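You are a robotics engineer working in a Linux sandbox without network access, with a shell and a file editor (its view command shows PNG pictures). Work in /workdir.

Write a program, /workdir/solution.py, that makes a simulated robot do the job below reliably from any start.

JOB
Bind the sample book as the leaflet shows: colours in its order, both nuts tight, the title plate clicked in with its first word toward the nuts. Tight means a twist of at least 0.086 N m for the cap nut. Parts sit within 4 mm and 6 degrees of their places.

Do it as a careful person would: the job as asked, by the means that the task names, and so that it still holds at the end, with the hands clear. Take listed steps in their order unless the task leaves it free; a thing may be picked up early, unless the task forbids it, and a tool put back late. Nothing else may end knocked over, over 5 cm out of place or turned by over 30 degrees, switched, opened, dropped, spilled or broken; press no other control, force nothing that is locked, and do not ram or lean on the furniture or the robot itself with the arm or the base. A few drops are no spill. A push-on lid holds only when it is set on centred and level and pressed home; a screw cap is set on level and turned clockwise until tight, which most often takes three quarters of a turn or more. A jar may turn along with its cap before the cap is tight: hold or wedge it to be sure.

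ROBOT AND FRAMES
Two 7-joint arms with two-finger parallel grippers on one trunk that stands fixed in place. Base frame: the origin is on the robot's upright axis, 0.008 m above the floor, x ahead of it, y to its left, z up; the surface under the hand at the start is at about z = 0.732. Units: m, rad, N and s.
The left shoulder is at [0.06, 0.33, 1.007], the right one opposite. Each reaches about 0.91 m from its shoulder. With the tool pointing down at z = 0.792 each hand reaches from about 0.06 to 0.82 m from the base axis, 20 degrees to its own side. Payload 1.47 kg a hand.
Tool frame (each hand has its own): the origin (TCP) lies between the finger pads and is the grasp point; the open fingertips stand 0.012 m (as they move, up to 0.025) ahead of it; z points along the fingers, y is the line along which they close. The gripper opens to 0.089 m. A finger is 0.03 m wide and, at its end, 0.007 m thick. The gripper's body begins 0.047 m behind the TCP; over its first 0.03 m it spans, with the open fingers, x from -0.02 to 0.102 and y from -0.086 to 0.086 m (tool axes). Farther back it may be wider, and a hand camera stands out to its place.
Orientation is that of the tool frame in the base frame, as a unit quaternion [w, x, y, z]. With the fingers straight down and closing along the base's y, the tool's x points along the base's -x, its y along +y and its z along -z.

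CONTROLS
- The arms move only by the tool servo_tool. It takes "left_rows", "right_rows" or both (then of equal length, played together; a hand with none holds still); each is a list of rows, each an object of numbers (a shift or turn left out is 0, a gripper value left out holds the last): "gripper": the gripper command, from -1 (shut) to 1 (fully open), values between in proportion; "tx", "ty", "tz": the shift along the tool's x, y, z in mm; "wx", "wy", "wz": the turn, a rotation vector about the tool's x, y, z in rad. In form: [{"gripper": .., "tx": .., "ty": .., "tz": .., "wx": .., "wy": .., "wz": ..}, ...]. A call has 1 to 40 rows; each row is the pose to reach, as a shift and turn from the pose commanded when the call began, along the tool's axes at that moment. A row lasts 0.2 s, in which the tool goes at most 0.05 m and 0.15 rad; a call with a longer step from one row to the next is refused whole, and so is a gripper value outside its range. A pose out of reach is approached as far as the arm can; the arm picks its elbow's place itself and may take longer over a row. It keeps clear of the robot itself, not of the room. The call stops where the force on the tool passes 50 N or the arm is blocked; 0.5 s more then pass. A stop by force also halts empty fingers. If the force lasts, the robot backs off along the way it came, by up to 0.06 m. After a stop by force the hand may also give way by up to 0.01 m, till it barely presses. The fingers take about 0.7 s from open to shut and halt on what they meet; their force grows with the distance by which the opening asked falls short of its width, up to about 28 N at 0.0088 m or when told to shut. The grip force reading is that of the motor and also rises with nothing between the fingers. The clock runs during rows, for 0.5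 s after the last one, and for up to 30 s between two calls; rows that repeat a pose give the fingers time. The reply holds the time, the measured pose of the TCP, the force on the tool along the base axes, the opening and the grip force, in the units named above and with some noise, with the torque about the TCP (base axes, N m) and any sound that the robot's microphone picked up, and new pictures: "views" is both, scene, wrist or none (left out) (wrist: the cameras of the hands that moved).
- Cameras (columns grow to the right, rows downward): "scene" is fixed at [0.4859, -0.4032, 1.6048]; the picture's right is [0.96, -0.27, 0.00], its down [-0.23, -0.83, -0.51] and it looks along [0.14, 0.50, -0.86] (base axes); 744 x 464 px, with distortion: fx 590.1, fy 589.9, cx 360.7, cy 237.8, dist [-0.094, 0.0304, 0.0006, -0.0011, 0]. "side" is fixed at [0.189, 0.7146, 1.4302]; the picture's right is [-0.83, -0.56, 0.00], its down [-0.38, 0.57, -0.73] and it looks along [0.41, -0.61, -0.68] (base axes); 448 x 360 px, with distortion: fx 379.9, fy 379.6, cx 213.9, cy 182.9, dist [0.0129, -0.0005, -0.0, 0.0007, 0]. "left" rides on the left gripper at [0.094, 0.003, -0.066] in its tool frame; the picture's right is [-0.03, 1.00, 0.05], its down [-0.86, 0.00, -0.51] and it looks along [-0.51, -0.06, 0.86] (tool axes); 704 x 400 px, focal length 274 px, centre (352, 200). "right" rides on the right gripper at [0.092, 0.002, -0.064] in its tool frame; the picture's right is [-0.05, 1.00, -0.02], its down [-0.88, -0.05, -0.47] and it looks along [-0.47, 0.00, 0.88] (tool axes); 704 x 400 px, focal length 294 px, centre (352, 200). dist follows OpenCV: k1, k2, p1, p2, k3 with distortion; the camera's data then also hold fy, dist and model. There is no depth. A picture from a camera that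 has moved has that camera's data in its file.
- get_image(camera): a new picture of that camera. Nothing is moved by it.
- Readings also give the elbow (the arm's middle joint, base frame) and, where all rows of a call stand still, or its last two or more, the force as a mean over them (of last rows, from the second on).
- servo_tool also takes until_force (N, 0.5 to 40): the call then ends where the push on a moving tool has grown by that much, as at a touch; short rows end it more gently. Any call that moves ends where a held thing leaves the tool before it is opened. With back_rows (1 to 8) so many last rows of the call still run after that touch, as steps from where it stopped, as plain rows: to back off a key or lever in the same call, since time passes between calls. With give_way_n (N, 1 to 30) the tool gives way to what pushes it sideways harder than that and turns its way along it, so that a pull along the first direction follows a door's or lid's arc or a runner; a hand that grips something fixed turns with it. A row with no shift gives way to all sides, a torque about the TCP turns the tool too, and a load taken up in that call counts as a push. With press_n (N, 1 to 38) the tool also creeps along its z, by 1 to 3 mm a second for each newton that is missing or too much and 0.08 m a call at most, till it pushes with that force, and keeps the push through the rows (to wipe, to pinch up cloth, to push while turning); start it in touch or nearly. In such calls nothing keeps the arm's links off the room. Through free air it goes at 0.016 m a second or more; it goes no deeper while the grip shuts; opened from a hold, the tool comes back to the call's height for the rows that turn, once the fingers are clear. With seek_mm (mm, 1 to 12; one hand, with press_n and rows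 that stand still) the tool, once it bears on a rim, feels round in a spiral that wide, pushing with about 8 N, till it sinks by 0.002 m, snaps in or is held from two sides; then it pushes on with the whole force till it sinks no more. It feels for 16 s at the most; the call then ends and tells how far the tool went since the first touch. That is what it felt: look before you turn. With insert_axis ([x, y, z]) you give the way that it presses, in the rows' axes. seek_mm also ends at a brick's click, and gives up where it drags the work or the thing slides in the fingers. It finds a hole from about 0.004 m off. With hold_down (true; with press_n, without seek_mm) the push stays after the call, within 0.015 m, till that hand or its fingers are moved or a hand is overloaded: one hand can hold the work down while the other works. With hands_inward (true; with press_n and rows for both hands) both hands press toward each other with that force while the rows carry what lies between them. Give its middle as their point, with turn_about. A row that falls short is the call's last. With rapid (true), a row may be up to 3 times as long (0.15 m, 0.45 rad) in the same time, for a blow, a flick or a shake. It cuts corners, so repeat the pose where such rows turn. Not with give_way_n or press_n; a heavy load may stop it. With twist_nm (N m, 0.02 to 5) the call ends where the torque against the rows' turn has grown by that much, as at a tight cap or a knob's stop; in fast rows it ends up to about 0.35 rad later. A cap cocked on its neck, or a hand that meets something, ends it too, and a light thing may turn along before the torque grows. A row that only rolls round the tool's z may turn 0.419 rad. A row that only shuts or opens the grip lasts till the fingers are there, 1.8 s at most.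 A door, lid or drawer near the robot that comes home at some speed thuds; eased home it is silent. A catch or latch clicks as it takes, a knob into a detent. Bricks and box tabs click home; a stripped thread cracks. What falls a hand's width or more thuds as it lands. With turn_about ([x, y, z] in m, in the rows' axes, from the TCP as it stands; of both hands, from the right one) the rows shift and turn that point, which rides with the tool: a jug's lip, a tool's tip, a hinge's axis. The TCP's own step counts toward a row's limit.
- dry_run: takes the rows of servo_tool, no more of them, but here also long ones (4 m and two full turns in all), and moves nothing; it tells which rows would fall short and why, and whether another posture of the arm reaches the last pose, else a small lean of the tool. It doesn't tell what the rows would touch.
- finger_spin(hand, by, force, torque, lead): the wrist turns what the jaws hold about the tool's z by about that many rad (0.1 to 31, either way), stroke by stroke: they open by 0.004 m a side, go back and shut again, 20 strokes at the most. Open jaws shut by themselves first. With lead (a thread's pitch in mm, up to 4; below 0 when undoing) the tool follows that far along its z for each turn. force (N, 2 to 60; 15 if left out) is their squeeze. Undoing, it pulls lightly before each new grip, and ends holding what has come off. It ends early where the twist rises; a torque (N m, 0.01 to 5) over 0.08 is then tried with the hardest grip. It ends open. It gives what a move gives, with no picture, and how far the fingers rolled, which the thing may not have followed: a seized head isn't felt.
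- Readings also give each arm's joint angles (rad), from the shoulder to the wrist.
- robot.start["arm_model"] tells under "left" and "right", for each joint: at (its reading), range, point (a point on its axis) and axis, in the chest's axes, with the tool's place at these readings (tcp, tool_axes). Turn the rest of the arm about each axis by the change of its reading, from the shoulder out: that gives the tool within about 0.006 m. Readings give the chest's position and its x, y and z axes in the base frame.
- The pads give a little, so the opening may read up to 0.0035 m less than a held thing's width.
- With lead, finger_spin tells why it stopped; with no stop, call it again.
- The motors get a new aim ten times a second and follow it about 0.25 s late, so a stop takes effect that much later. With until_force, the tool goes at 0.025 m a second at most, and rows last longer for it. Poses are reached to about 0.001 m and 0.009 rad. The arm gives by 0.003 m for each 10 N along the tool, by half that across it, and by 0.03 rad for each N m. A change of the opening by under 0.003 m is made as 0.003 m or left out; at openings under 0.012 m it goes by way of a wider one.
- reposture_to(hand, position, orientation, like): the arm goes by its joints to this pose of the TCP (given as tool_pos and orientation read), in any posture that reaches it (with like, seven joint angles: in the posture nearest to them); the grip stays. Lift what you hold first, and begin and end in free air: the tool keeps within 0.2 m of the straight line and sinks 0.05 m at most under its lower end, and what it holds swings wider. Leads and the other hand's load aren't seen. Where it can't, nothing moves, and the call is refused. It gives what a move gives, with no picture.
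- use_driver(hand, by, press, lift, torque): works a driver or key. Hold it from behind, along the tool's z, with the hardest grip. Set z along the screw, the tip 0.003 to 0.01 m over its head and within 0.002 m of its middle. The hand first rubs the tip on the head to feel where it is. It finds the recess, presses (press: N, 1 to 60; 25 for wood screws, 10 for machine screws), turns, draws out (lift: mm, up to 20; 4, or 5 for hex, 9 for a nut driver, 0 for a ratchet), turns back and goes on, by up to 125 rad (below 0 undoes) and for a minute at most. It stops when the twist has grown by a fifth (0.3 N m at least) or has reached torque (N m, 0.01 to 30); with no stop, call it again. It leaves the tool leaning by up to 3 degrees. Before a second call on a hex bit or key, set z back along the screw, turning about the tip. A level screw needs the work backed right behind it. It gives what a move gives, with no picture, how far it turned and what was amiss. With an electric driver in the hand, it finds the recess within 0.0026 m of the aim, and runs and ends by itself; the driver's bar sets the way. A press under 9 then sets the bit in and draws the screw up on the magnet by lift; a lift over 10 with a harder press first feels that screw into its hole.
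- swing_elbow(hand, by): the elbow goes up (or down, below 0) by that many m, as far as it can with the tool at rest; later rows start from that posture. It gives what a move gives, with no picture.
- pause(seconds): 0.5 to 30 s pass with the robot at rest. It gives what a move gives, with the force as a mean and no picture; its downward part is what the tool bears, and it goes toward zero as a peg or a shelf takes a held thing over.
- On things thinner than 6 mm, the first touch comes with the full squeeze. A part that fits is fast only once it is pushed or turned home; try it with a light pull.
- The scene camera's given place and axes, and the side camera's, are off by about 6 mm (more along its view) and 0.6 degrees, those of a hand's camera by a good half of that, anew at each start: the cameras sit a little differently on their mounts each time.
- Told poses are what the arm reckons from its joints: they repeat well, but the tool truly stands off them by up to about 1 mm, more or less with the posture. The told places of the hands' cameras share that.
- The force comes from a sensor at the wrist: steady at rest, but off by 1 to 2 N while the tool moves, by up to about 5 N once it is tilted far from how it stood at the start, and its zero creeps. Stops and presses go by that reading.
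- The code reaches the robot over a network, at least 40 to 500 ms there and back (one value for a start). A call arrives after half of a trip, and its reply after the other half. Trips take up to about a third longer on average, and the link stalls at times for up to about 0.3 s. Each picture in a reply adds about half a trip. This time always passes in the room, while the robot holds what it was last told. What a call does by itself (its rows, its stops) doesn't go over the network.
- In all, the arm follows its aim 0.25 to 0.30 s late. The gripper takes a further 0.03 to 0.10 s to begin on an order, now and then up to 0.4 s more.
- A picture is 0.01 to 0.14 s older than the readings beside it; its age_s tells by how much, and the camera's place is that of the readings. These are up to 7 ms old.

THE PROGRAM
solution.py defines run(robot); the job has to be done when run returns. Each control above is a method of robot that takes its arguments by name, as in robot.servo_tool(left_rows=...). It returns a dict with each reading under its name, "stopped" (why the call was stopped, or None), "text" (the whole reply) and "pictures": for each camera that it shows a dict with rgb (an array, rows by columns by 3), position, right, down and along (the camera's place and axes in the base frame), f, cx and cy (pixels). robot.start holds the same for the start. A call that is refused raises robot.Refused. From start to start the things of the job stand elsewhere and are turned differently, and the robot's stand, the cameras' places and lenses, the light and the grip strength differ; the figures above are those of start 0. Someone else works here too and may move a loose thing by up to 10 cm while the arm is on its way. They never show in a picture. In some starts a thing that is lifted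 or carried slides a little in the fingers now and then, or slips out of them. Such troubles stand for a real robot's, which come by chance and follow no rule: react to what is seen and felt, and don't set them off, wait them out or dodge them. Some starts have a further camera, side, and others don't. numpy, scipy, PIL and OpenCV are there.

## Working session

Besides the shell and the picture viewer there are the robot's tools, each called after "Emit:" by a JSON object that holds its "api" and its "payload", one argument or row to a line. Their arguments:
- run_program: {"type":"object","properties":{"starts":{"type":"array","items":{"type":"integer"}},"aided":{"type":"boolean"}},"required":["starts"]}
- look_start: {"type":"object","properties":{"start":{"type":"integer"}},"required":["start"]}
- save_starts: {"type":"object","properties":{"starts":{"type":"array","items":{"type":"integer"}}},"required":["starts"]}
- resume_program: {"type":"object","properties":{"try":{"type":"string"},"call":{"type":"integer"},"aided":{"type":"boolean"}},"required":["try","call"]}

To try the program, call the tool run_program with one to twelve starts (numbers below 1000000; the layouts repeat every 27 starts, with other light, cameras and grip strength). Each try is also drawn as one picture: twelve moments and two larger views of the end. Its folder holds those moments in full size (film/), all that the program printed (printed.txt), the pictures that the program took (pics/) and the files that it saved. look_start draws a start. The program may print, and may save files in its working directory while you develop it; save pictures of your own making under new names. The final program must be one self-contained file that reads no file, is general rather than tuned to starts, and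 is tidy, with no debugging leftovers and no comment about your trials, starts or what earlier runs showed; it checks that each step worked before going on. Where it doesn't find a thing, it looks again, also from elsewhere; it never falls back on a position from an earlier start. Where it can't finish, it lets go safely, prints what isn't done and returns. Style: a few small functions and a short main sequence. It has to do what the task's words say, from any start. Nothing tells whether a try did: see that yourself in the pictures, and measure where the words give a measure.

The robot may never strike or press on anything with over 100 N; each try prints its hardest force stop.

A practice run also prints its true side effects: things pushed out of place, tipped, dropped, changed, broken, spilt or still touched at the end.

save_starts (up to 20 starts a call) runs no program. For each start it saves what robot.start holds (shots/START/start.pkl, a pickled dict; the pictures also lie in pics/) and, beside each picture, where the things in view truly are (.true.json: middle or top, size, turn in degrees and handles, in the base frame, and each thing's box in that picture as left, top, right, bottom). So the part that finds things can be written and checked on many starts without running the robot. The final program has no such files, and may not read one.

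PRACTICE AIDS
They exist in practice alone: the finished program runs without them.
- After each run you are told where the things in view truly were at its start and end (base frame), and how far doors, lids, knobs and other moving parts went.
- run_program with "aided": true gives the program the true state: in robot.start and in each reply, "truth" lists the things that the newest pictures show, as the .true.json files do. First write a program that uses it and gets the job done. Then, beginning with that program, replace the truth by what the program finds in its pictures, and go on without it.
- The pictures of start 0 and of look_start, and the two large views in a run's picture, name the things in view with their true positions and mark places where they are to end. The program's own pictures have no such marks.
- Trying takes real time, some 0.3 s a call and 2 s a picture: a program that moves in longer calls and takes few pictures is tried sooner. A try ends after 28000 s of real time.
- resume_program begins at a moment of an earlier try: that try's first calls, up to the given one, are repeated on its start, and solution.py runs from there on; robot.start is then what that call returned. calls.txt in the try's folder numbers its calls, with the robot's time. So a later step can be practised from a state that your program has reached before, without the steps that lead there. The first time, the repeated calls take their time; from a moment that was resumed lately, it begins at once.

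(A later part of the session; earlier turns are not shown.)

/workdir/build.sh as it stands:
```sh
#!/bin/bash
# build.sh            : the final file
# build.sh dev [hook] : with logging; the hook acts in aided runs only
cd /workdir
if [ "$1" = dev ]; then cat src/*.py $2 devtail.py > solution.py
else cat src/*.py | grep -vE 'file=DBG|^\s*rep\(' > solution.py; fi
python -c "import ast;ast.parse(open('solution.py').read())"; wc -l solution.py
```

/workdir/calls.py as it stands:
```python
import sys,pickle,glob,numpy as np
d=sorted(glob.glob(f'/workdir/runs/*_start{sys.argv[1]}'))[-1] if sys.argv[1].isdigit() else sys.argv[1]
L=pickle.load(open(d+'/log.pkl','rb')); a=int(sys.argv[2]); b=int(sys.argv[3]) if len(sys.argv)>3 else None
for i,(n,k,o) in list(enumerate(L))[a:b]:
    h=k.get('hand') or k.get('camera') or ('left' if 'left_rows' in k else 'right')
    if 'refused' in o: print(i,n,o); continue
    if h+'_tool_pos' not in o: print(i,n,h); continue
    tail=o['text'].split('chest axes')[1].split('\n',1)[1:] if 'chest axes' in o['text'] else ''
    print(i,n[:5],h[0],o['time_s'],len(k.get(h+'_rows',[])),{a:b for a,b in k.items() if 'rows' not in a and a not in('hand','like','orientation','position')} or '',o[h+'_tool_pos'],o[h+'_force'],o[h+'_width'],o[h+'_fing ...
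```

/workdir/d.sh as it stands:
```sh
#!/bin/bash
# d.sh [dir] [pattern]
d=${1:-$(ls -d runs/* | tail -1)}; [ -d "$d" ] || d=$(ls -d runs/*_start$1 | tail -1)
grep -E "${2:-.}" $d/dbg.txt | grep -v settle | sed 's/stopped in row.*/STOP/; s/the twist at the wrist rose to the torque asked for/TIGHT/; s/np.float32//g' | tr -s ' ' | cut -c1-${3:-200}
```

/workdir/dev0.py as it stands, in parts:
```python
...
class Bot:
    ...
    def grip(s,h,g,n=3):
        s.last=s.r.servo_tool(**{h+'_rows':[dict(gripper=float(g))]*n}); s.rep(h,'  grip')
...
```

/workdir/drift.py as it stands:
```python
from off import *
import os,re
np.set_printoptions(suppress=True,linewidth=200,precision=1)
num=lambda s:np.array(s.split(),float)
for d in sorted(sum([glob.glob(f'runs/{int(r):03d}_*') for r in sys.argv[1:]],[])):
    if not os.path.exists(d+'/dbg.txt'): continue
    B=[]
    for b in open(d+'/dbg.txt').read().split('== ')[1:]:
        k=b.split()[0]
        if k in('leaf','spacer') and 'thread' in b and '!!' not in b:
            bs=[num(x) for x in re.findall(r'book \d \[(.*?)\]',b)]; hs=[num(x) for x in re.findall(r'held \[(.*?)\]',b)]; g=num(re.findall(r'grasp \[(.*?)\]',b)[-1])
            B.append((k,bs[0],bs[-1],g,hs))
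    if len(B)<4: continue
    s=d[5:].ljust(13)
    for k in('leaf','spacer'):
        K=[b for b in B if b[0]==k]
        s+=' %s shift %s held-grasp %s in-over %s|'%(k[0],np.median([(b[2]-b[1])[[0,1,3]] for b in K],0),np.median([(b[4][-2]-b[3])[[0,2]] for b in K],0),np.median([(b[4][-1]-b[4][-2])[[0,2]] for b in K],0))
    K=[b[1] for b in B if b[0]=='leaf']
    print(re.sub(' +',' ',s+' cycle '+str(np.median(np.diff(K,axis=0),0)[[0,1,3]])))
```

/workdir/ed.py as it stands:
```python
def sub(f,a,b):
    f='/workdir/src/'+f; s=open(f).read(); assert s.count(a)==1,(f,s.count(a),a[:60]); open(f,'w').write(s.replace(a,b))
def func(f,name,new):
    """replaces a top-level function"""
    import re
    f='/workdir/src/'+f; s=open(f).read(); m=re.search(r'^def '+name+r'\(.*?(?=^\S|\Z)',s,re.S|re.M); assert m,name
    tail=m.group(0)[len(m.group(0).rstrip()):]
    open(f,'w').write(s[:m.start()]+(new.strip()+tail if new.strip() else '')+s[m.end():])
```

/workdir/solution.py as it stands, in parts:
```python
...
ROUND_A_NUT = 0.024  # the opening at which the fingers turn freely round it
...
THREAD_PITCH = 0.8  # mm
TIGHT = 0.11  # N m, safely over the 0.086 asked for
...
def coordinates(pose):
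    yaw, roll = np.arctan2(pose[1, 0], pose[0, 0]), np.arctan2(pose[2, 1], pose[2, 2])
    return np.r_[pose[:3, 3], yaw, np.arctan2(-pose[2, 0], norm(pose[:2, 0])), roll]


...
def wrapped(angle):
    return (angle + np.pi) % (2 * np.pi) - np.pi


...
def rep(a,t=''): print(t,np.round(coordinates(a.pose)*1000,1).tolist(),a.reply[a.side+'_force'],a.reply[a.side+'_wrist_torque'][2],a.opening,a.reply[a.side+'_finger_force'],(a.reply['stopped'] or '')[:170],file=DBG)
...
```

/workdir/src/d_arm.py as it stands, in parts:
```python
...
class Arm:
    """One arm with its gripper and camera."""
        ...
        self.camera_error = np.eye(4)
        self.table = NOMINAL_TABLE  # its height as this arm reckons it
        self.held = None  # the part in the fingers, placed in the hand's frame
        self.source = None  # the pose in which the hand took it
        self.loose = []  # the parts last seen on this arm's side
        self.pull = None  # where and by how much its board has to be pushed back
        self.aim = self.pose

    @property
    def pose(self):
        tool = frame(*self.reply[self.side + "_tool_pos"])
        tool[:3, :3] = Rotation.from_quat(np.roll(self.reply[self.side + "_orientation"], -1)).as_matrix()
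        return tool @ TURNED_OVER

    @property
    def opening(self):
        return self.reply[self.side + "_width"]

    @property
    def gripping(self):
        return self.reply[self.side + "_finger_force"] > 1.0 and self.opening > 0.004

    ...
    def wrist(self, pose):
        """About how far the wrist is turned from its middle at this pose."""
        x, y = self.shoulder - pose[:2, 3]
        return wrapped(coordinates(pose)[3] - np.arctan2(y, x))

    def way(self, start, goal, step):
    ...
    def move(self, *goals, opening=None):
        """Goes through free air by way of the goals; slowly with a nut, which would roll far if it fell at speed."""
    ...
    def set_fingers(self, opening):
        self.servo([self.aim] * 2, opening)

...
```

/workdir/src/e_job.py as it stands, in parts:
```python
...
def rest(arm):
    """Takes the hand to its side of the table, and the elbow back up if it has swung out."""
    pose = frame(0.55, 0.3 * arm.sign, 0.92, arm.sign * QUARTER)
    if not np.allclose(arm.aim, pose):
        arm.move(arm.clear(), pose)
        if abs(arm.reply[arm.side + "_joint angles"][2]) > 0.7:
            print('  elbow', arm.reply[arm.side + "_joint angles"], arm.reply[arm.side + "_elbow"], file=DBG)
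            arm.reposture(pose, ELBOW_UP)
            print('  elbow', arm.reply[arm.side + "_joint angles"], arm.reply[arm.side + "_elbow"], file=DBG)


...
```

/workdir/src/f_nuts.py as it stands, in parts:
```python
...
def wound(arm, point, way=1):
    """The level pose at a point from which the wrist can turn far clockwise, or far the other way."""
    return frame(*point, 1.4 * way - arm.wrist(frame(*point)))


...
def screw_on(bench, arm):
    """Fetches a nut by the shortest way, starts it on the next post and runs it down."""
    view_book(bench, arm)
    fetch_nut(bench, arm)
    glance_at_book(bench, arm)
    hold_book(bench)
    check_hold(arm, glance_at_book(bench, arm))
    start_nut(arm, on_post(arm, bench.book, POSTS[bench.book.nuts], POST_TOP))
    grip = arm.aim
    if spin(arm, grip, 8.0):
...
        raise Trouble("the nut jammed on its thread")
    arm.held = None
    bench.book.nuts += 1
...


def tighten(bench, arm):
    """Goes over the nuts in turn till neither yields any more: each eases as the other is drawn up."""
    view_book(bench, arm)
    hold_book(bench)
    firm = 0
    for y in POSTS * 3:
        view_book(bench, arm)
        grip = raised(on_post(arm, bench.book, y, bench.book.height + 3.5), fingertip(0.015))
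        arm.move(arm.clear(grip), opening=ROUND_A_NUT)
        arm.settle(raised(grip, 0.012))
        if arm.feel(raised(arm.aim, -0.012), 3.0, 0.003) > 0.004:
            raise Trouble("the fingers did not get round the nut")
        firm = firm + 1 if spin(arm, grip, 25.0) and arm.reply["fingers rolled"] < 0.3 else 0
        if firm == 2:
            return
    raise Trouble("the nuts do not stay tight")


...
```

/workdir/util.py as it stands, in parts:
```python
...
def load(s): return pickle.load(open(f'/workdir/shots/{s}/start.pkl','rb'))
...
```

Emit:
{"api": "run_program", "payload": {
  "starts": [240,226,236]
}}

```text
start 240: the program ran to its end; ended at 1436 s after 672 calls; force stops 0; side effects: none; picture: runs/056_start240/film.png
truly, at the start (base frame, m): back cover middle [0.576, 0.136, 0.777], turned 155.0 degrees; green sample leaf middle [0.579, 0.452, 0.77], turned 71.0 degrees; spacer middle [0.631, -0.046, 0.767], turned -118.0 degrees; red sample leaf middle [0.716, 0.281, 0.77], turned 92.0 degrees; spacer middle [0.632, -0.1, 0.767], turned 98.0 degrees; blue sample leaf middle [0.476, 0.315, 0.77], turned 78.0 degrees; spacer middle [0.635, -0.158, 0.767], turned -105.0 degrees; yellow sample leaf middle [0.639, 0.296, 0.77], turned -97.0 degrees; spacer middle [0.635, -0.21, 0.767], turned 72.0 degrees; purple sample leaf middle [0.563, 0.306, 0.77], turned 80.0 degrees; spacer middle [0.714, -0.052, 0.767], turned 70.0 degrees; orange sample leaf middle [0.504, 0.464, 0.77], turned 62.0 degrees; spacer middle [0.721, -0.099, 0.767], turned -113.0 degrees; black sample leaf middle [0.737, 0.435, 0.77], turned -95.0 degrees; spacer middle [0.719, -0.156, 0.767], turned 68.0 degrees; front cover middle [0.66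, 0.442, 0.77], turned 81.0 degrees
truly, at the end (base frame, m): back cover middle [0.397, 0.038, 0.776], turned 91.0 degrees; green sample leaf middle [0.397, 0.037, 0.756], turned 90.0 degrees; spacer middle [0.397, -0.017, 0.757], turned -90.0 degrees; red sample leaf middle [0.397, 0.037, 0.761], turned 91.0 degrees; spacer middle [0.398, -0.016, 0.767], turned 91.0 degrees; blue sample leaf middle [0.396, 0.037, 0.766], turned 91.0 degrees; spacer middle [0.398, -0.016, 0.786], turned -89.0 degrees; yellow sample leaf middle [0.397, 0.037, 0.772], turned 91.0 degrees; spacer middle [0.397, -0.016, 0.781], turned 91.0 degrees; purple sample leaf middle [0.397, 0.037, 0.777], turned 91.0 degrees; spacer middle [0.398, -0.016, 0.762], turned 91.0 degrees; orange sample leaf middle [0.397, 0.037, 0.782], turned 91.0 degrees; spacer middle [0.398, -0.016, 0.771], turned -89.0 degrees; black sample leaf middle [0.397, 0.037, 0.787], turned 91.0 degrees; spacer middle [0.398, -0.016, 0.776], turned 91.0 degrees; front cover middle [0.398, 0.037, 0.793], turned 90.0 degrees
The book is bound.

start 226: the program ran to its end; ended at 957 s after 512 calls; force stops 0; side effects: none; picture: runs/056_start226/film.png
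truly, at the start (base frame, m): back cover middle [0.636, -0.015, 0.773], turned 141.0 degrees; green sample leaf middle [0.558, 0.207, 0.765], turned 66.0 degrees; spacer middle [0.616, -0.162, 0.764], turned 113.0 degrees; red sample leaf middle [0.75, 0.321, 0.765], turned 73.0 degrees; spacer middle [0.739, -0.299, 0.764], turned 111.0 degrees; blue sample leaf middle [0.825, 0.291, 0.765], turned 83.0 degrees; spacer middle [0.639, -0.258, 0.764], turned 77.0 degrees; yellow sample leaf middle [0.631, 0.178, 0.765], turned 77.0 degrees; spacer middle [0.647, -0.31, 0.764], turned -85.0 degrees; purple sample leaf middle [0.704, 0.164, 0.765], turned 84.0 degrees; spacer middle [0.71, -0.145, 0.764], turned -118.0 degrees; orange sample leaf middle [0.783, 0.138, 0.765], turned 71.0 degrees; spacer middle [0.714, -0.199, 0.764], turned -73.0 degrees; black sample leaf middle [0.674, 0.338, 0.765], turned -104.0 degrees; spacer middle [0.722, -0.248, 0.764], turned -46.0 degrees; front cover middle [0.599, 0.354, 0.765], turned 67.0 degrees
truly, at the end (base frame, m): back cover middle [0.391, 0.035, 0.773], turned 91.0 degrees; green sample leaf middle [0.391, 0.034, 0.752], turned 91.0 degrees; spacer middle [0.392, -0.02, 0.763], turned 92.0 degrees; red sample leaf middle [0.391, 0.034, 0.757], turned 92.0 degrees; spacer middle [0.392, -0.02, 0.768], turned 91.0 degrees; blue sample leaf middle [0.391, 0.034, 0.762], turned 92.0 degrees; spacer middle [0.392, -0.02, 0.753], turned 91.0 degrees; yellow sample leaf middle [0.391, 0.034, 0.767], turned 91.0 degrees; spacer middle [0.392, -0.02, 0.778], turned -89.0 degrees; purple sample leaf middle [0.39, 0.034, 0.772], turned 91.0 degrees; spacer middle [0.392, -0.02, 0.758], turned -88.0 degrees; orange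 sample leaf middle [0.391, 0.034, 0.777], turned 91.0 degrees; spacer middle [0.392, -0.02, 0.783], turned -89.0 degrees; black sample leaf middle [0.391, 0.034, 0.782], turned 91.0 degrees; spacer middle [0.392, -0.02, 0.773], turned -89.0 degrees; front cover middle [0.391, 0.035, 0.787], turned 91.0 degrees
first nut: the right arm fell short (out of reach)
withdrawing: the right arm fell short (out of reach)
withdrawing: the right arm fell short (out of reach)
withdrawing: the right arm fell short (out of reach)
first nut: the right arm fell short (out of reach)
withdrawing: the right arm fell short (out of reach)
withdrawing: the right arm fell short (out of reach)
withdrawing: the right arm fell short (out of reach)
first nut: the right arm fell short (out of reach)
withdrawing: the right arm fell short (out of reach)
withdrawing: the right arm fell short (out of reach)
withdrawing: the right arm fell short (out of reach)
first nut: the right arm fell short (out of reach)
withdrawing: the right arm fell short (out of reach)
withdrawing: the right arm fell short (out of reach)
withdrawing: the right arm fell short (out of reach)
first nut: the right arm fell short (out of reach)
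withdrawing: the right arm fell short (out of reach)
withdrawing: the right arm fell short (out of reach)
withdrawing: the right arm fell short (out of reach)
Not done: first nut, second nut, tightening the nuts, title plate

start 236: the program ran to its end; ended at 1483 s after 658 calls; force stops 0; side effects: none; picture: runs/056_start236/film.png
truly, at the start (base frame, m): back cover middle [0.608, 0.089, 0.76], turned -106.0 degrees; green sample leaf middle [0.764, 0.426, 0.753], turned 71.0 degrees; spacer middle [0.664, -0.068, 0.752], turned 86.0 degrees; red sample leaf middle [0.61, 0.457, 0.753], turned -115.0 degrees; spacer middle [0.667, -0.12, 0.752], turned 87.0 degrees; blue sample leaf middle [0.646, 0.289, 0.753], turned -101.0 degrees; spacer middle [0.674, -0.17, 0.752], turned -86.0 degrees; yellow sample leaf middle [0.689, 0.441, 0.753], turned 64.0 degrees; spacer middle [0.68, -0.228, 0.752], turned 112.0 degrees; purple sample leaf middle [0.57, 0.302, 0.753], turned 84.0 degrees; spacer middle [0.744, -0.062, 0.752], turned 81.0 degrees; orange sample leaf middle [0.791, 0.249, 0.753], turned 74.0 degrees; spacer middle [0.762, -0.224, 0.752], turned 101.0 degrees; black sample leaf middle [0.837, 0.412, 0.753], turned 70.0 degrees; spacer middle [0.758, -0.163, 0.752], turned 69.0 degrees; front cover middle [0.721, 0.268, 0.754], turned -105.0 degrees
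truly, at the end (base frame, m): back cover middle [0.397, 0.038, 0.76], turned 92.0 degrees; green sample leaf middle [0.397, 0.037, 0.739], turned 92.0 degrees; spacer middle [0.399, -0.016, 0.74], turned 92.0 degrees; red sample leaf middle [0.397, 0.037, 0.744], turned 92.0 degrees; spacer middle [0.399, -0.016, 0.75], turned 92.0 degrees; blue sample leaf middle [0.397, 0.037, 0.75], turned 92.0 degrees; spacer middle [0.399, -0.016, 0.745], turned -87.0 degrees; yellow sample leaf middle [0.397, 0.037, 0.755], turned 92.0 degrees; spacer middle [0.399, -0.016, 0.755], turned 92.0 degrees; purple sample leaf middle [0.397, 0.037, 0.76], turned 92.0 degrees; spacer middle [0.399, -0.016, 0.759], turned 92.0 degrees; orange sample leaf middle [0.397, 0.037, 0.765], turned 92.0 degrees; spacer middle [0.399, -0.016, 0.769], turned 92.0 degrees; black sample leaf middle [0.397, 0.037, 0.771], turned 92.0 degrees; spacer middle [0.399, -0.016, 0.764], turned 92.0 degrees; front cover middle [0.397, 0.038, 0.776], turned 92.0 degrees
The book is bound.
```

```bash
cd /workdir; ./d.sh runs/056_start226 'nut|grips|spin|wound|elbow|straddle|sunk|!!' 190 | head -14; cat c.sh; ./d.sh runs/056_start240 ' nut |grips|elbow|straddle|!!' 150; python drift.py 56; for d in runs/056*; do grep -c caught $d/dbg.txt; done;  ./d.sh runs/056_start236 'elbow|straddle|!!' 150
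```

```text
== first nut 806.3 450
 nut 1 [ 0.5443 -0.2164 0.015 ] [ 0. 0. -1.] 0.34
 nut 1 [ 0.5475 -0.2136 0.0148] [0. 0. 1.] 0.99
found nut None [ 0.5475 -0.2136 0.7643] 0.0 0.99
 grips [array([ 83., -37., -1.])] [(-160, np.float64(1.46)), (-130, np.float64(1.47)), (-90, np.float64(1.51)), (170, np.float64(1.62)), (-60, np.float64(1.64))]
 sunk [ 0.00074438 -0.00006423 0.00454265]
wound [0.857, 0.202, -0.133, 2.243, 0.04, 0.688, -1.431] [410.3, -19.1, 825.1, -1012.3, -0.4, 11.6] [0.2, 0.2, 0.0] 0.01 0.024 0.1 
spin 7.994 [1.785, 0.435, -1.089, 2.211, 0.552, 0.792, 3.06] [409.3, -18.7, 824.0, 412.8, -4.3, 1.1] [0.2, 0.1, 0.1] 0.01 0.0247 0.1 
!! first nut: the right arm fell short (out of reach) 493
== first nut 933.1 497
!! first nut: the right arm fell short (out of reach) 498
== first nut 942.9 501
!! first nut: the right arm fell short (out of reach) 502
== first nut 947.5 505
#!/bin/bash
python /workdir/calls.py $1 $2 $3 ${4:-0} | sed -E 's/stopped in row ([0-9]+) \((left|right) hand\): the held thing.*/LEFT@\1/; s/stopped in row ([0-9]+).*force.*/F@\1/; s/servo//; s/.until_force.://' | tr -s ' ' | cut -c1-130
== first nut 796.3 468
 nut 1 [ 0.5666 -0.0959 0.015 ] [ 0. 0. -1.] 0.35
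 nut 1 [ 0.5685 -0.0921 0.0145] [0. 0. 1.] 0.98
found nut None [ 0.5685 -0.0921 0.7648] 0.0 0.98
 grips [array([-89., 26., -1.])] [(-100, np.float64(1.41)), (-70, np.float64(1.42)), (-130, np.float64(1.42)), (-160, np.float64(1.43)), (-10, np.floa
== second nut 999.3 519
 nut 1 [ 0.4845 -0.2174 0.007 ] [ 0. 0. -1.] 0.45
 nut 1 [ 0.4849 -0.2193 0.0068] [0. 0. 1.] 0.65
 nut 72 [ 0.4845 -0.2204 0.007 ] [-1. 0. 0.] 0.55
found nut None [ 0.4845 -0.2204 0.7573] 180.0 0.55
 grips [array([ 36., -64., -10.])] [(0, np.float64(0.43)), (-30, np.float64(1.29)), (50, np.float64(1.71)), (-60, np.float64(2.09)), (80, np.float64(2
 straddle False -0.0004
 nut 1 [ 0.42 -0.2052 0.007 ] [ 0. 0. -1.] 0.36
 nut 1 [ 0.4228 -0.202 0.0067] [0. 0. 1.] 0.99
found nut None [ 0.4228 -0.202 0.757 ] 0.0 0.99
 grips [array([ 15., -126., -9.])] [(-100, np.float64(1.41)), (-130, np.float64(1.42)), (-160, np.float64(1.42)), (170, np.float64(1.49)), (-70, np.fl
056_start226 l shift [-0.1 -0.1 1.7] held-grasp [-0.1 0.5] in-over [ 0.1 -0.1]| s shift [0. 0. 1.5] held-grasp [ 0.8 -0.2] in-over [ 0.3 -0.1]| cycle [-0.1 0.2 0.2]
056_start236 l shift [ 0.3 -0.3 1.5] held-grasp [0. 0.4] in-over [0. 0.]| s shift [ 0. -0.2 0.6] held-grasp [ 0.8 -0.4] in-over [ 0.4 -0.2]| cycle [ 0.3 -0.2 3.5]
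056_start240 l shift [0.2 0.4 2.2] held-grasp [-0.3 0.3] in-over [ 0. -0.2]| s shift [ 0.2 -0.1 1.4] held-grasp [0.4 0.4] in-over [ 0.2 -0.1]| cycle [0.7 0.1 1.4]
3
2
7
 elbow [0.864, 0.169, -0.84, 2.039, 0.15, 0.991, -1.621] [0.1439, 0.292, 1.29]
 elbow [0.017, 0.117, 0.045, 2.039, -0.005, 0.986, -1.504] [0.1461, 0.3259, 1.2922]
```

```bash
cd /workdir && python - <<'E'
import pickle,glob,numpy as np
L=pickle.load(open('runs/056_start226/log.pkl','rb'))
for i in range(484,499):
    nm,k,o=L[i]
    if 'right_joint angles' in o: print(i,nm,[(a,len(b)) for a,b in k.items() if 'rows' in a],o['right_tool_pos'],o['right_joint angles'],o['right_elbow'],(o['stopped'] or '')[:60])
print(L[492][2]['text'][:100]); print([l for l in L[492][2]['text'].split('\n') if not l.startswith(('left','right','chest','time'))])
print([ (j['range']) for j in L[0][2]['arm_model']['right']['joints']] if 'joints' in L[0][2]['arm_model']['right'] else L[0][2]['arm_model']['right'])
# all spins: j3 before/after, j7
R=[]
for d in sorted(glob.glob('runs/0[3-5]*')):
    try: L=pickle.load(open(d+'/log.pkl','rb'))
    except: continue
    for i,(nm,k,o) in enumerate(L):
        if nm=='finger_spin' and 'refused' not in o:
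            p=[x for x in L[:i] if 'right_tool_pos' in x[2]][-1][2]
            a,b=p['right_joint angles'],o['right_joint angles']
            R.append((d[5:],k['by'],o['fingers rolled'],a[2],b[2],a[6],b[6],round(o['time_s']-p['time_s']),p['right_width']))
print(len(R))
for r in R:
    if abs(r[4]-r[3])>0.6 or r[0][:3] in('055','056') and r[2]>3: print(r)
E
```

```text
484 servo_tool [('right_rows', 4)] [0.4101, -0.0188, 0.8297] [1.028, 0.204, -0.305, 2.231, 0.094, 0.712, -1.466] [0.13, -0.245, 1.2838] stopped in row 4 (right hand): the force on the tool changed
485 servo_tool [('right_rows', 28)] [0.4103, -0.0187, 0.8288] [1.025, 0.211, -0.3, 2.225, 0.086, 0.719, -1.456] [0.131, -0.2439, 1.283] 
486 servo_tool [('right_rows', 3)] [0.4108, -0.0193, 0.8273] [1.021, 0.213, -0.298, 2.227, 0.089, 0.714, -1.459] [0.1311, -0.2428, 1.283] stopped in row 3 (right hand): the force on the tool changed
487 servo_tool [('right_rows', 21)] [0.4097, -0.0191, 0.8261] [1.443, 0.278, -0.728, 2.218, 0.272, 0.738, 2.609] [0.11, -0.217, 1.2783] 
488 servo_tool [('right_rows', 2)] [0.41, -0.0188, 0.8246] [1.443, 0.279, -0.726, 2.224, 0.272, 0.726, 2.606] [0.11, -0.217, 1.2783] 
489 servo_tool [('right_rows', 32)] [0.4103, -0.0191, 0.8251] [0.857, 0.202, -0.133, 2.243, 0.04, 0.688, -1.431] [0.1371, -0.251, 1.284] 
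490 finger_spin [] [0.4093, -0.0187, 0.824] [1.785, 0.435, -1.089, 2.211, 0.552, 0.792, 3.06] [0.0752, -0.178, 1.2631] 
491 servo_tool [('right_rows', 2)] [0.4093, -0.0187, 0.824] [1.785, 0.435, -1.089, 2.211, 0.552, 0.792, 3.06] [0.0752, -0.178, 1.2631] 
492 servo_tool [('right_rows', 12)] [0.4095, -0.0177, 0.8241] [1.993, 1.567, -1.733, 2.115, 1.484, 1.702, 3.061] [-0.0132, -0.0421, 1.017] 
493 servo_tool [('right_rows', 15)] [0.4136, -0.0259, 0.8655] [1.862, 1.808, -1.979, 2.082, 1.588, 2.037, 3.058] [0.0231, -0.0391, 0.9581] 
494 servo_tool [('right_rows', 14)] [0.4139, -0.0268, 0.8655] [1.861, 1.806, -1.979, 2.084, 1.588, 2.035, 3.056] [0.0229, -0.0388, 0.9589] 
495 servo_tool [('right_rows', 14)] [0.4133, -0.0282, 0.8651] [1.862, 1.806, -1.977, 2.089, 1.587, 2.037, 3.061] [0.0229, -0.0388, 0.9589] 
496 servo_tool [('left_rows', 22)] [0.4135, -0.028, 0.865] [1.862, 1.806, -1.977, 2.087, 1.587, 2.035, 3.061] [0.0229, -0.0388, 0.9589] 
497 servo_tool [('right_rows', 14)] [0.4135, -0.0281, 0.865] [1.862, 1.806, -1.977, 2.087, 1.587, 2.035, 3.061] [0.0229, -0.0388, 0.9589] 
498 servo_tool [('right_rows', 14)] [0.4138, -0.029, 0.8653] [1.861, 1.806, -1.977, 2.089, 1.585, 2.035, 3.058] [0.0229, -0.0388, 0.9589] 
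time_s: 929.3
left_tool_pos: [0.3909, 0.1107, 0.8066]
left_orientation: [0.459, 0.889, 0.001, 0.002]
[]
{'at': [-1.65719, -1.20602, 0.88209, 2.1684, 0.85207, 1.85825, 2.2136], 'range': [[-3.05433, 3.05433], [-2.02458, 2.05949], [-3.05433, 3.05433], [-0.05236, 3.15905], [-3.05433, 3.05433], [-1.65806, 3.10669], [-3.05433, 3.05433]], 'point': [[0.06, -0.33, 0.0], [0.06, -0.33, 0.0], [0.0836, -0.0573, 0.1045], [0.123, -0.0727, 0.1357], [0.3576, -0.2879, 0.2838], [0.3576, -0.2879, 0.2838], [0.4034, -0.3494, 0.1873]], 'axis': [[0.0, 0.0, 1.0], [0.9963, -0.0863, 0.0], [0.0806, 0.9307, 0.3568], [0.6569, 0.2196, -0.7213], [0.5744, -0.7655, 0.2901], [0.8001, 0.5998, -0.0015], [0.0029, -0.0064, -1.0]], 'slides': [False, False, False, False, False, False, False], 'tcp': [0.4039, -0.3503, 0.0375], 'tool_axes': [[-1.0, -0.0004, -0.0029], [-0.0004, 1.0, -0.0064], [0.0029, -0.0064, -1.0]]}
294
('032_start0', 25.0, 3.194, -0.96, -0.349, 3.067, 0.426, 34, 0.0243)
('032_start0', 25.0, 17.453, -0.482, -1.119, 1.618, 3.058, 62, 0.0243)
('032_start0', 25.0, 3.962, -1.119, -0.515, 3.058, 1.065, 35, 0.024)
('037_start42', 15.0, 9.809, -0.176, -1.3, 2.157, 3.06, 61, 0.0153)
('037_start42', 25.0, 18.5, -1.3, -0.326, 3.06, 3.053, 69, 0.0244)
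('037_start43', 25.0, 3.194, -1.019, -0.398, 3.067, 0.387, 34, 0.0244)
('037_start43', 25.0, 17.628, -0.588, -1.246, 1.459, 3.06, 61, 0.0244)
('037_start43', 25.0, 3.84, -1.246, -0.623, 3.06, 0.937, 34, 0.0244)
('037_start48', 15.0, 9.879, -0.44, -1.353, 2.108, 3.056, 67, 0.0143)
('037_start49', 15.0, 9.791, -0.202, -1.255, 2.162, 3.054, 67, 0.0144)
('037_start49', 25.0, 17.628, -0.616, -1.279, 1.471, 3.06, 61, 0.024)
('037_start49', 25.0, 8.186, -1.279, -0.614, 3.06, 2.199, 48, 0.0228)
('037_start50', 15.0, 8.325, -0.408, -1.44, 2.1, 3.056, 66, 0.0148)
('037_start50', 25.0, 17.628, -0.578, -1.19, 1.445, 3.06, 61, 0.0241)
('037_start50', 25.0, 3.368, -1.19, -0.546, 3.06, 0.394, 54, 0.0238)
('040_start110', 8.0, 7.994, -0.365, -0.981, 2.103, 1.443, 64, 0.0149)
('040_start110', 25.0, 9.442, -0.89, -0.271, 3.056, 0.244, 67, 0.024)
('040_start110', 25.0, 18.326, -0.513, -1.134, 0.717, 3.061, 62, 0.024)
('040_start111', 8.0, 7.994, -0.208, -0.988, 2.147, 1.433, 65, 0.0157)
('040_start111', 25.0, 18.326, -0.49, -1.11, 0.73, 3.058, 62, 0.0243)
('040_start112', 8.0, 7.994, -0.199, -1.211, 2.155, 1.333, 66, 0.016)
('040_start112', 25.0, 13.596, -1.011, -0.094, 3.056, 1.297, 68, 0.0248)
('040_start113', 8.0, 7.994, -0.337, -1.145, 2.129, 1.414, 64, 0.0156)
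('040_start113', 25.0, 3.211, -1.063, -0.424, 3.054, 0.286, 33, 0.0248)
('040_start114', 8.0, 7.994, -0.485, -1.087, 2.082, 1.435, 64, 0.0159)
('040_start114', 25.0, 18.326, -0.604, -1.26, 0.75, 3.067, 63, 0.0248)
('040_start115', 8.0, 7.994, -0.372, -0.979, 2.1, 1.447, 64, 0.0149)
('040_start115', 25.0, 18.326, -0.52, -1.178, 0.749, 3.058, 62, 0.0239)
('040_start116', 25.0, 18.326, -0.314, -0.916, 0.674, 3.06, 61, 0.0239)
('040_start116', 25.0, 3.194, -0.916, -0.302, 3.06, 0.3, 33, 0.0239)
('040_start116', 25.0, 18.326, -0.497, -1.101, 0.719, 3.063, 62, 0.0239)
('040_start119', 25.0, 6.336, -1.014, -0.407, 3.063, 0.295, 46, 0.0228)
('040_start120', 25.0, 18.326, -0.51, -1.14, 0.744, 3.058, 61, 0.0241)
('040_start120', 25.0, 9.477, -1.14, -0.536, 3.058, 0.476, 63, 0.0228)
('040_start133', 8.0, 7.994, -0.274, -1.19, 2.122, 1.304, 67, 0.0152)
('040_start133', 25.0, 3.124, -0.929, -0.126, 3.063, -0.002, 44, 0.0244)
('051_start203', 8.0, 7.994, -0.131, -1.054, 2.15, 1.4, 65, 0.0151)
('051_start203', 25.0, 18.326, -0.536, -1.154, 0.724, 3.056, 62, 0.0245)
('051_start203', 25.0, 7.103, -1.154, -0.545, 3.056, 1.023, 45, 0.0245)
('051_start209', 8.0, 7.994, -0.113, -1.009, 2.183, 1.443, 65, 0.0151)
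('051_start209', 25.0, 9.477, -0.955, -0.328, 3.063, 0.284, 65, 0.0248)
('051_start209', 25.0, 18.326, -0.511, -1.115, 0.738, 3.058, 62, 0.0248)
('051_start212', 25.0, 9.477, -0.944, -0.309, 3.061, 0.302, 66, 0.0237)
('051_start212', 8.0, 1.222, -0.586, -1.566, 2.107, 3.081, 27, 0.0148)
('055_start230', 8.0, 7.994, 0.288, 0.183, -1.33, 0.377, 29, 0.0245)
('055_start230', 25.0, 19.897, 0.408, -0.012, -1.286, 2.779, 61, 0.0245)
('055_start230', 25.0, 4.259, 0.508, 0.339, -1.251, -0.03, 26, 0.0245)
('055_start230', 8.0, 7.994, 0.339, 0.264, -1.332, 0.37, 28, 0.0245)
('055_start230', 25.0, 19.722, 0.433, 0.117, -1.307, 2.625, 60, 0.0245)
('055_start230', 25.0, 4.852, 0.511, 0.335, -1.285, 0.389, 27, 0.0245)
('056_start226', 8.0, 7.994, -0.133, -1.089, -1.431, 3.06, 21, 0.024)
('056_start236', 8.0, 7.994, 0.264, 0.154, -1.332, 0.36, 28, 0.0239)
('056_start236', 25.0, 19.897, 0.396, -0.065, -1.283, 2.752, 61, 0.0248)
('056_start236', 25.0, 3.875, 0.506, 0.353, -1.232, -0.215, 37, 0.0248)
('056_start236', 8.0, 7.994, 0.433, 0.291, -1.309, 0.375, 28, 0.0236)
('056_start236', 25.0, 19.722, 0.482, 0.082, -1.281, 2.658, 61, 0.0248)
('056_start236', 25.0, 6.772, 0.525, 0.113, -1.278, 2.374, 30, 0.0248)
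('056_start240', 8.0, 7.994, 0.339, 0.225, -1.325, 0.36, 28, 0.0235)
('056_start240', 25.0, 19.897, 0.431, 0.002, -1.299, 2.81, 61, 0.0249)
('056_start240', 25.0, 4.224, 0.504, 0.36, -1.274, -0.171, 27, 0.0249)
('056_start240', 8.0, 7.994, 0.555, 0.372, -1.304, 0.38, 28, 0.024)
('056_start240', 25.0, 19.722, 0.531, 0.148, -1.297, 2.642, 61, 0.0249)
('056_start240', 25.0, 4.067, 0.517, 0.346, -1.295, 0.353, 25, 0.0244)
```

```bash
cd /workdir && python - <<'E'
from ed import *
sub('d_arm.py','''        return wrapped(coordinates(pose)[3] - np.arctan2(y, x))
''','''        near = -self.joints[6] if pose[:3, 0] @ self.pose[:3, 0] > 0.99 else 0.0
        return near + wrapped(coordinates(pose)[3] - np.arctan2(y, x) - near)
''')
sub('d_arm.py','''    @property
    def opening(self):''','''    @property
    def joints(self):
        return self.reply[self.side + "_joint angles"]

    @property
    def opening(self):''')
sub('e_job.py','abs(arm.reply[arm.side + "_joint angles"][2])','abs(arm.joints[2])')
func('f_nuts.py','spin','''
def spin(arm, grip, strokes=3):
    """Turns on the nut that the fingers took at this pose, by so many half turns at most; tells whether it is tight."""
    way = 1 if strokes > 0 else -1
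    arm.set_fingers(ROUND_A_NUT)
    arm.move(wound(arm, (*grip[:2, 3], arm.aim[2, 3]), way))
    arm.reply = arm.robot.finger_spin(hand=arm.side, by=3.13 * strokes, lead=way * THREAD_PITCH, torque=TIGHT)
    arm.aim = arm.pose
    rep(arm, 'spin %s %s' % (arm.reply['fingers rolled'], arm.reply[arm.side + '_joint angles']))
    return "torque asked" in (arm.reply["stopped"] or "")
''')
sub('f_nuts.py','''    if spin(arm, grip, 8.0):
        spin(arm, grip, -arm.reply["fingers rolled"] - 8)''','''    if spin(arm, grip):
        spin(arm, grip, -5)''')
sub('f_nuts.py','any(spin(arm, grip, 25.0) for _ in range(4))','any(spin(arm, grip) for _ in range(8))')
sub('f_nuts.py','if spin(arm, grip, 25.0) and','if spin(arm, grip) and')
E
./build.sh && awk 'length>120' solution.py; ./build.sh dev; python - <<'E'
import pickle,glob,numpy as np,sys
sys.path.insert(0,'/workdir'); import solution as S
class R: pass
for d in sorted(glob.glob('/workdir/runs/05[56]*')):
    L=pickle.load(open(d+'/log.pkl','rb')); r=R(); r.start=L[0][2]
    for side in('left','right'):
        a=S.Arm(r,side); E=[]
        for n,k,o in L[8:]:
            if 'left_tool_pos' in o: a.reply=o; E.append((a.wrist(a.pose)+a.joints[6],a.wrist(a.pose)))
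        print(d[-3:],side,np.round([np.min(E,0),np.max(E,0)],2).T.tolist())
E
for d in runs/056*; do grep -A3 caught $d/dbg.txt | grep -E 'thread|^on' | awk '{printf "%s ",$2}'; echo; done
```

```text
1436 solution.py
1484 solution.py
230 left [[-3.11, 3.05], [-4.51, 4.67]]
230 right [[-0.42, 0.36], [-2.81, 1.93]]
226 left [[-3.1, 3.04], [-1.51, 4.69]]
226 right [[-0.9, 0.14], [-3.96, 2.22]]
236 left [[-3.13, 3.1], [-3.9, 4.7]]
236 right [[-0.21, 0.17], [-2.81, 2.06]]
240 left [[-3.08, 2.85], [-1.52, 4.6]]
240 right [[-0.8, 0.15], [-2.81, 2.88]]
spacer leaf [410.8, 
spacer front 
spacer leaf spacer leaf leaf spacer leaf 
```

```bash
cd /workdir && python - <<'E'
from ed import *
sub('d_arm.py','near = -self.joints[6] if','near = self.sign * self.joints[6] if')
E
./build.sh dev; python - <<'E'
import pickle,glob,numpy as np,sys
sys.path.insert(0,'/workdir'); import solution as S
class R: pass
for d in sorted(glob.glob('/workdir/runs/05[56]*')):
    L=pickle.load(open(d+'/log.pkl','rb')); r=R(); r.start=L[0][2]
    for side in('left',):
        a=S.Arm(r,side); E=[]
        for n,k,o in L[8:]:
            if 'left_tool_pos' in o: a.reply=o; E.append((a.wrist(a.pose)-a.joints[6],a.wrist(a.pose)))
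        print(d[-3:],side,np.round([np.min(E,0),np.max(E,0)],2).T.tolist())
E
```

```text
1484 solution.py
230 left [[-0.18, 1.75], [-2.45, 1.78]]
226 left [[-0.09, 1.67], [-1.99, 1.4]]
236 left [[-0.16, 1.76], [-2.22, 2.38]]
240 left [[-0.07, 1.68], [-2.33, 1.5]]
```

```bash
cd /workdir && python - <<'E'
import pickle,glob,numpy as np,sys
sys.path.insert(0,'/workdir'); import solution as S
class R: pass
d=sorted(glob.glob('/workdir/runs/05[56]*'))[2]
L=pickle.load(open(d+'/log.pkl','rb')); r=R(); r.start=L[0][2]
a=S.Arm(r,'left'); last=None
for i,(n,k,o) in enumerate(L):
    if 'left_tool_pos' in o:
        a.reply=o; w=a.wrist(a.pose)
        if (abs(w-a.joints[6])>0.6 or i<24) and (last is None or abs(w-last)>0.2): print(i,round(w,2),a.joints[6],np.round(S.coordinates(a.pose),2)); last=w
E
```

```text
0 -2.84 -2.829 [ 0.52  0.18  0.99  0.   -0.    0.  ]
5 -1.69 -1.724 [0.6  0.4  0.96 1.58 0.   0.  ]
8 -1.3 -1.292 [0.6  0.18 0.96 1.57 0.   0.  ]
14 -0.13 -0.202 [0.64 0.16 0.85 2.73 0.   0.  ]
18 0.14 0.089 [0.58 0.02 0.86 2.73 0.   0.  ]
20 1.4 1.246 [ 0.61  0.09  0.84 -2.15 -0.    0.  ]
22 -1.43 -1.368 [ 0.61  0.09  0.85  1.3  -0.   -0.  ]
490 0.63 -0.932 [ 0.39  0.11  0.85 -3.1   0.    0.95]
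```

Emit:
{"api": "run_program", "payload": {
  "starts": [253,239,219]
}}

```text
start 253: the program ran to its end; ended at 1565 s after 803 calls; force stops 0; side effects: none; picture: runs/057_start253/film.png
truly, at the start (base frame, m): back cover middle [0.636, -0.015, 0.773], turned 141.0 degrees; green sample leaf middle [0.558, 0.207, 0.765], turned 66.0 degrees; spacer middle [0.616, -0.162, 0.764], turned 113.0 degrees; red sample leaf middle [0.75, 0.321, 0.765], turned 73.0 degrees; spacer middle [0.739, -0.299, 0.764], turned 111.0 degrees; blue sample leaf middle [0.825, 0.291, 0.765], turned 83.0 degrees; spacer middle [0.639, -0.258, 0.764], turned 77.0 degrees; yellow sample leaf middle [0.631, 0.178, 0.765], turned 77.0 degrees; spacer middle [0.647, -0.31, 0.764], turned -85.0 degrees; purple sample leaf middle [0.704, 0.164, 0.765], turned 84.0 degrees; spacer middle [0.71, -0.145, 0.764], turned -118.0 degrees; orange sample leaf middle [0.783, 0.138, 0.765], turned 71.0 degrees; spacer middle [0.714, -0.199, 0.764], turned -73.0 degrees; black sample leaf middle [0.674, 0.338, 0.765], turned -104.0 degrees; spacer middle [0.722, -0.248, 0.764], turned -46.0 degrees; front cover middle [0.599, 0.354, 0.765], turned 67.0 degrees
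truly, at the end (base frame, m): back cover middle [0.391, 0.032, 0.773], turned 89.0 degrees; green sample leaf middle [0.392, 0.031, 0.753], turned 88.0 degrees; spacer middle [0.39, -0.023, 0.768], turned 89.0 degrees; red sample leaf middle [0.39, 0.031, 0.758], turned 89.0 degrees; spacer middle [0.39, -0.023, 0.778], turned 89.0 degrees; blue sample leaf middle [0.391, 0.031, 0.763], turned 89.0 degrees; spacer middle [0.39, -0.023, 0.758], turned 89.0 degrees; yellow sample leaf middle [0.39, 0.031, 0.768], turned 89.0 degrees; spacer middle [0.39, -0.023, 0.782], turned -91.0 degrees; purple sample leaf middle [0.391, 0.031, 0.773], turned 89.0 degrees; spacer middle [0.39, -0.023, 0.753], turned -92.0 degrees; orange sample leaf middle [0.391, 0.031, 0.779], turned 89.0 degrees; spacer middle [0.39, -0.023, 0.773], turned -91.0 degrees; black sample leaf middle [0.391, 0.031, 0.784], turned 89.0 degrees; spacer middle [0.39, -0.023, 0.763], turned -91.0 degrees; front cover middle [0.391, 0.032, 0.79], turned 88.0 degrees
second nut: no nut is to be seen
second nut: no nut is to be seen
second nut: no nut is to be seen
second nut: no nut is to be seen
second nut: no nut is to be seen
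Not done: second nut, tightening the nuts, title plate

start 239: the program ran to its end; ended at 1485 s after 686 calls; force stops 0; side effects: none; picture: runs/057_start239/film.png
truly, at the start (base frame, m): back cover middle [0.554, 0.111, 0.766], turned -11.0 degrees; green sample leaf middle [0.727, 0.236, 0.759], turned 74.0 degrees; spacer middle [0.702, -0.228, 0.759], turned -81.0 degrees; red sample leaf middle [0.692, 0.395, 0.759], turned 77.0 degrees; spacer middle [0.613, -0.129, 0.759], turned 120.0 degrees; blue sample leaf middle [0.546, 0.43, 0.759], turned 77.0 degrees; spacer middle [0.616, -0.177, 0.759], turned 101.0 degrees; yellow sample leaf middle [0.585, 0.266, 0.759], turned 77.0 degrees; spacer middle [0.617, -0.23, 0.759], turned 99.0 degrees; purple sample leaf middle [0.618, 0.408, 0.759], turned 79.0 degrees; spacer middle [0.691, -0.073, 0.759], turned -76.0 degrees; orange sample leaf middle [0.761, 0.376, 0.759], turned 79.0 degrees; spacer middle [0.689, -0.127, 0.759], turned 97.0 degrees; black sample leaf middle [0.517, 0.28, 0.759], turned -100.0 degrees; spacer middle [0.693, -0.179, 0.759], turned 73.0 degrees; front cover middle [0.654, 0.254, 0.759], turned -107.0 degrees
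truly, at the end (base frame, m): back cover middle [0.391, 0.028, 0.765], turned 90.0 degrees; green sample leaf middle [0.391, 0.027, 0.746], turned 90.0 degrees; spacer middle [0.391, -0.023, 0.752], turned -90.0 degrees; red sample leaf middle [0.391, 0.027, 0.751], turned 90.0 degrees; spacer middle [0.391, -0.023, 0.765], turned 90.0 degrees; blue sample leaf middle [0.391, 0.027, 0.756], turned 90.0 degrees; spacer middle [0.391, -0.023, 0.761], turned 90.0 degrees; yellow sample leaf middle [0.39, 0.027, 0.761], turned 90.0 degrees; spacer middle [0.391, -0.023, 0.77], turned 90.0 degrees; purple sample leaf middle [0.391, 0.027, 0.766], turned 90.0 degrees; spacer middle [0.391, -0.023, 0.747], turned -90.0 degrees; orange sample leaf middle [0.391, 0.027, 0.771], turned 90.0 degrees; spacer middle [0.391, -0.023, 0.774], turned 89.0 degrees; black sample leaf middle [0.391, 0.027, 0.776], turned 89.0 degrees; spacer middle [0.39, -0.023, 0.756], turned 90.0 degrees; front cover middle [0.391, 0.028, 0.782], turned 89.0 degrees
first nut: the fingers did not close on the nut
The book is bound.

start 219: the program ran to its end; ended at 1481 s after 686 calls; force stops 0; side effects: none; picture: runs/057_start219/film.png
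truly, at the start (base frame, m): back cover middle [0.661, 0.093, 0.757], turned 95.0 degrees; green sample leaf middle [0.625, 0.44, 0.75], turned 90.0 degrees; spacer middle [0.7, -0.046, 0.75], turned -86.0 degrees; red sample leaf middle [0.696, 0.448, 0.75], turned 91.0 degrees; spacer middle [0.682, -0.093, 0.75], turned 64.0 degrees; blue sample leaf middle [0.561, 0.29, 0.75], turned 95.0 degrees; spacer middle [0.676, -0.143, 0.75], turned 73.0 degrees; yellow sample leaf middle [0.71, 0.298, 0.75], turned 94.0 degrees; spacer middle [0.748, -0.217, 0.75], turned 108.0 degrees; purple sample leaf middle [0.638, 0.292, 0.75], turned 101.0 degrees; spacer middle [0.782, -0.065, 0.75], turned 89.0 degrees; orange sample leaf middle [0.547, 0.438, 0.75], turned 86.0 degrees; spacer middle [0.763, -0.112, 0.75], turned 109.0 degrees; black sample leaf middle [0.781, 0.307, 0.75], turned 99.0 degrees; spacer middle [0.755, -0.163, 0.75], turned -101.0 degrees; front cover middle [0.767, 0.452, 0.751], turned -87.0 degrees
truly, at the end (base frame, m): back cover middle [0.393, 0.039, 0.757], turned 90.0 degrees; green sample leaf middle [0.393, 0.038, 0.737], turned 90.0 degrees; spacer middle [0.393, -0.015, 0.756], turned -89.0 degrees; red sample leaf middle [0.393, 0.038, 0.742], turned 90.0 degrees; spacer middle [0.393, -0.015, 0.738], turned 90.0 degrees; blue sample leaf middle [0.393, 0.038, 0.747], turned 90.0 degrees; spacer middle [0.393, -0.014, 0.742], turned 90.0 degrees; yellow sample leaf middle [0.392, 0.038, 0.752], turned 91.0 degrees; spacer middle [0.393, -0.014, 0.761], turned 90.0 degrees; purple sample leaf middle [0.392, 0.038, 0.757], turned 91.0 degrees; spacer middle [0.393, -0.015, 0.766], turned 90.0 degrees; orange sample leaf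 middle [0.393, 0.038, 0.762], turned 90.0 degrees; spacer middle [0.393, -0.014, 0.752], turned 91.0 degrees; black sample leaf middle [0.393, 0.038, 0.768], turned 90.0 degrees; spacer middle [0.393, -0.014, 0.747], turned -90.0 degrees; front cover middle [0.393, 0.038, 0.773], turned 90.0 degrees
leaf 5: the left arm fell short (stopped in row 5 (left hand): the held thing left the tool; the commanded pose is now the measured one)
The book is bound.
```

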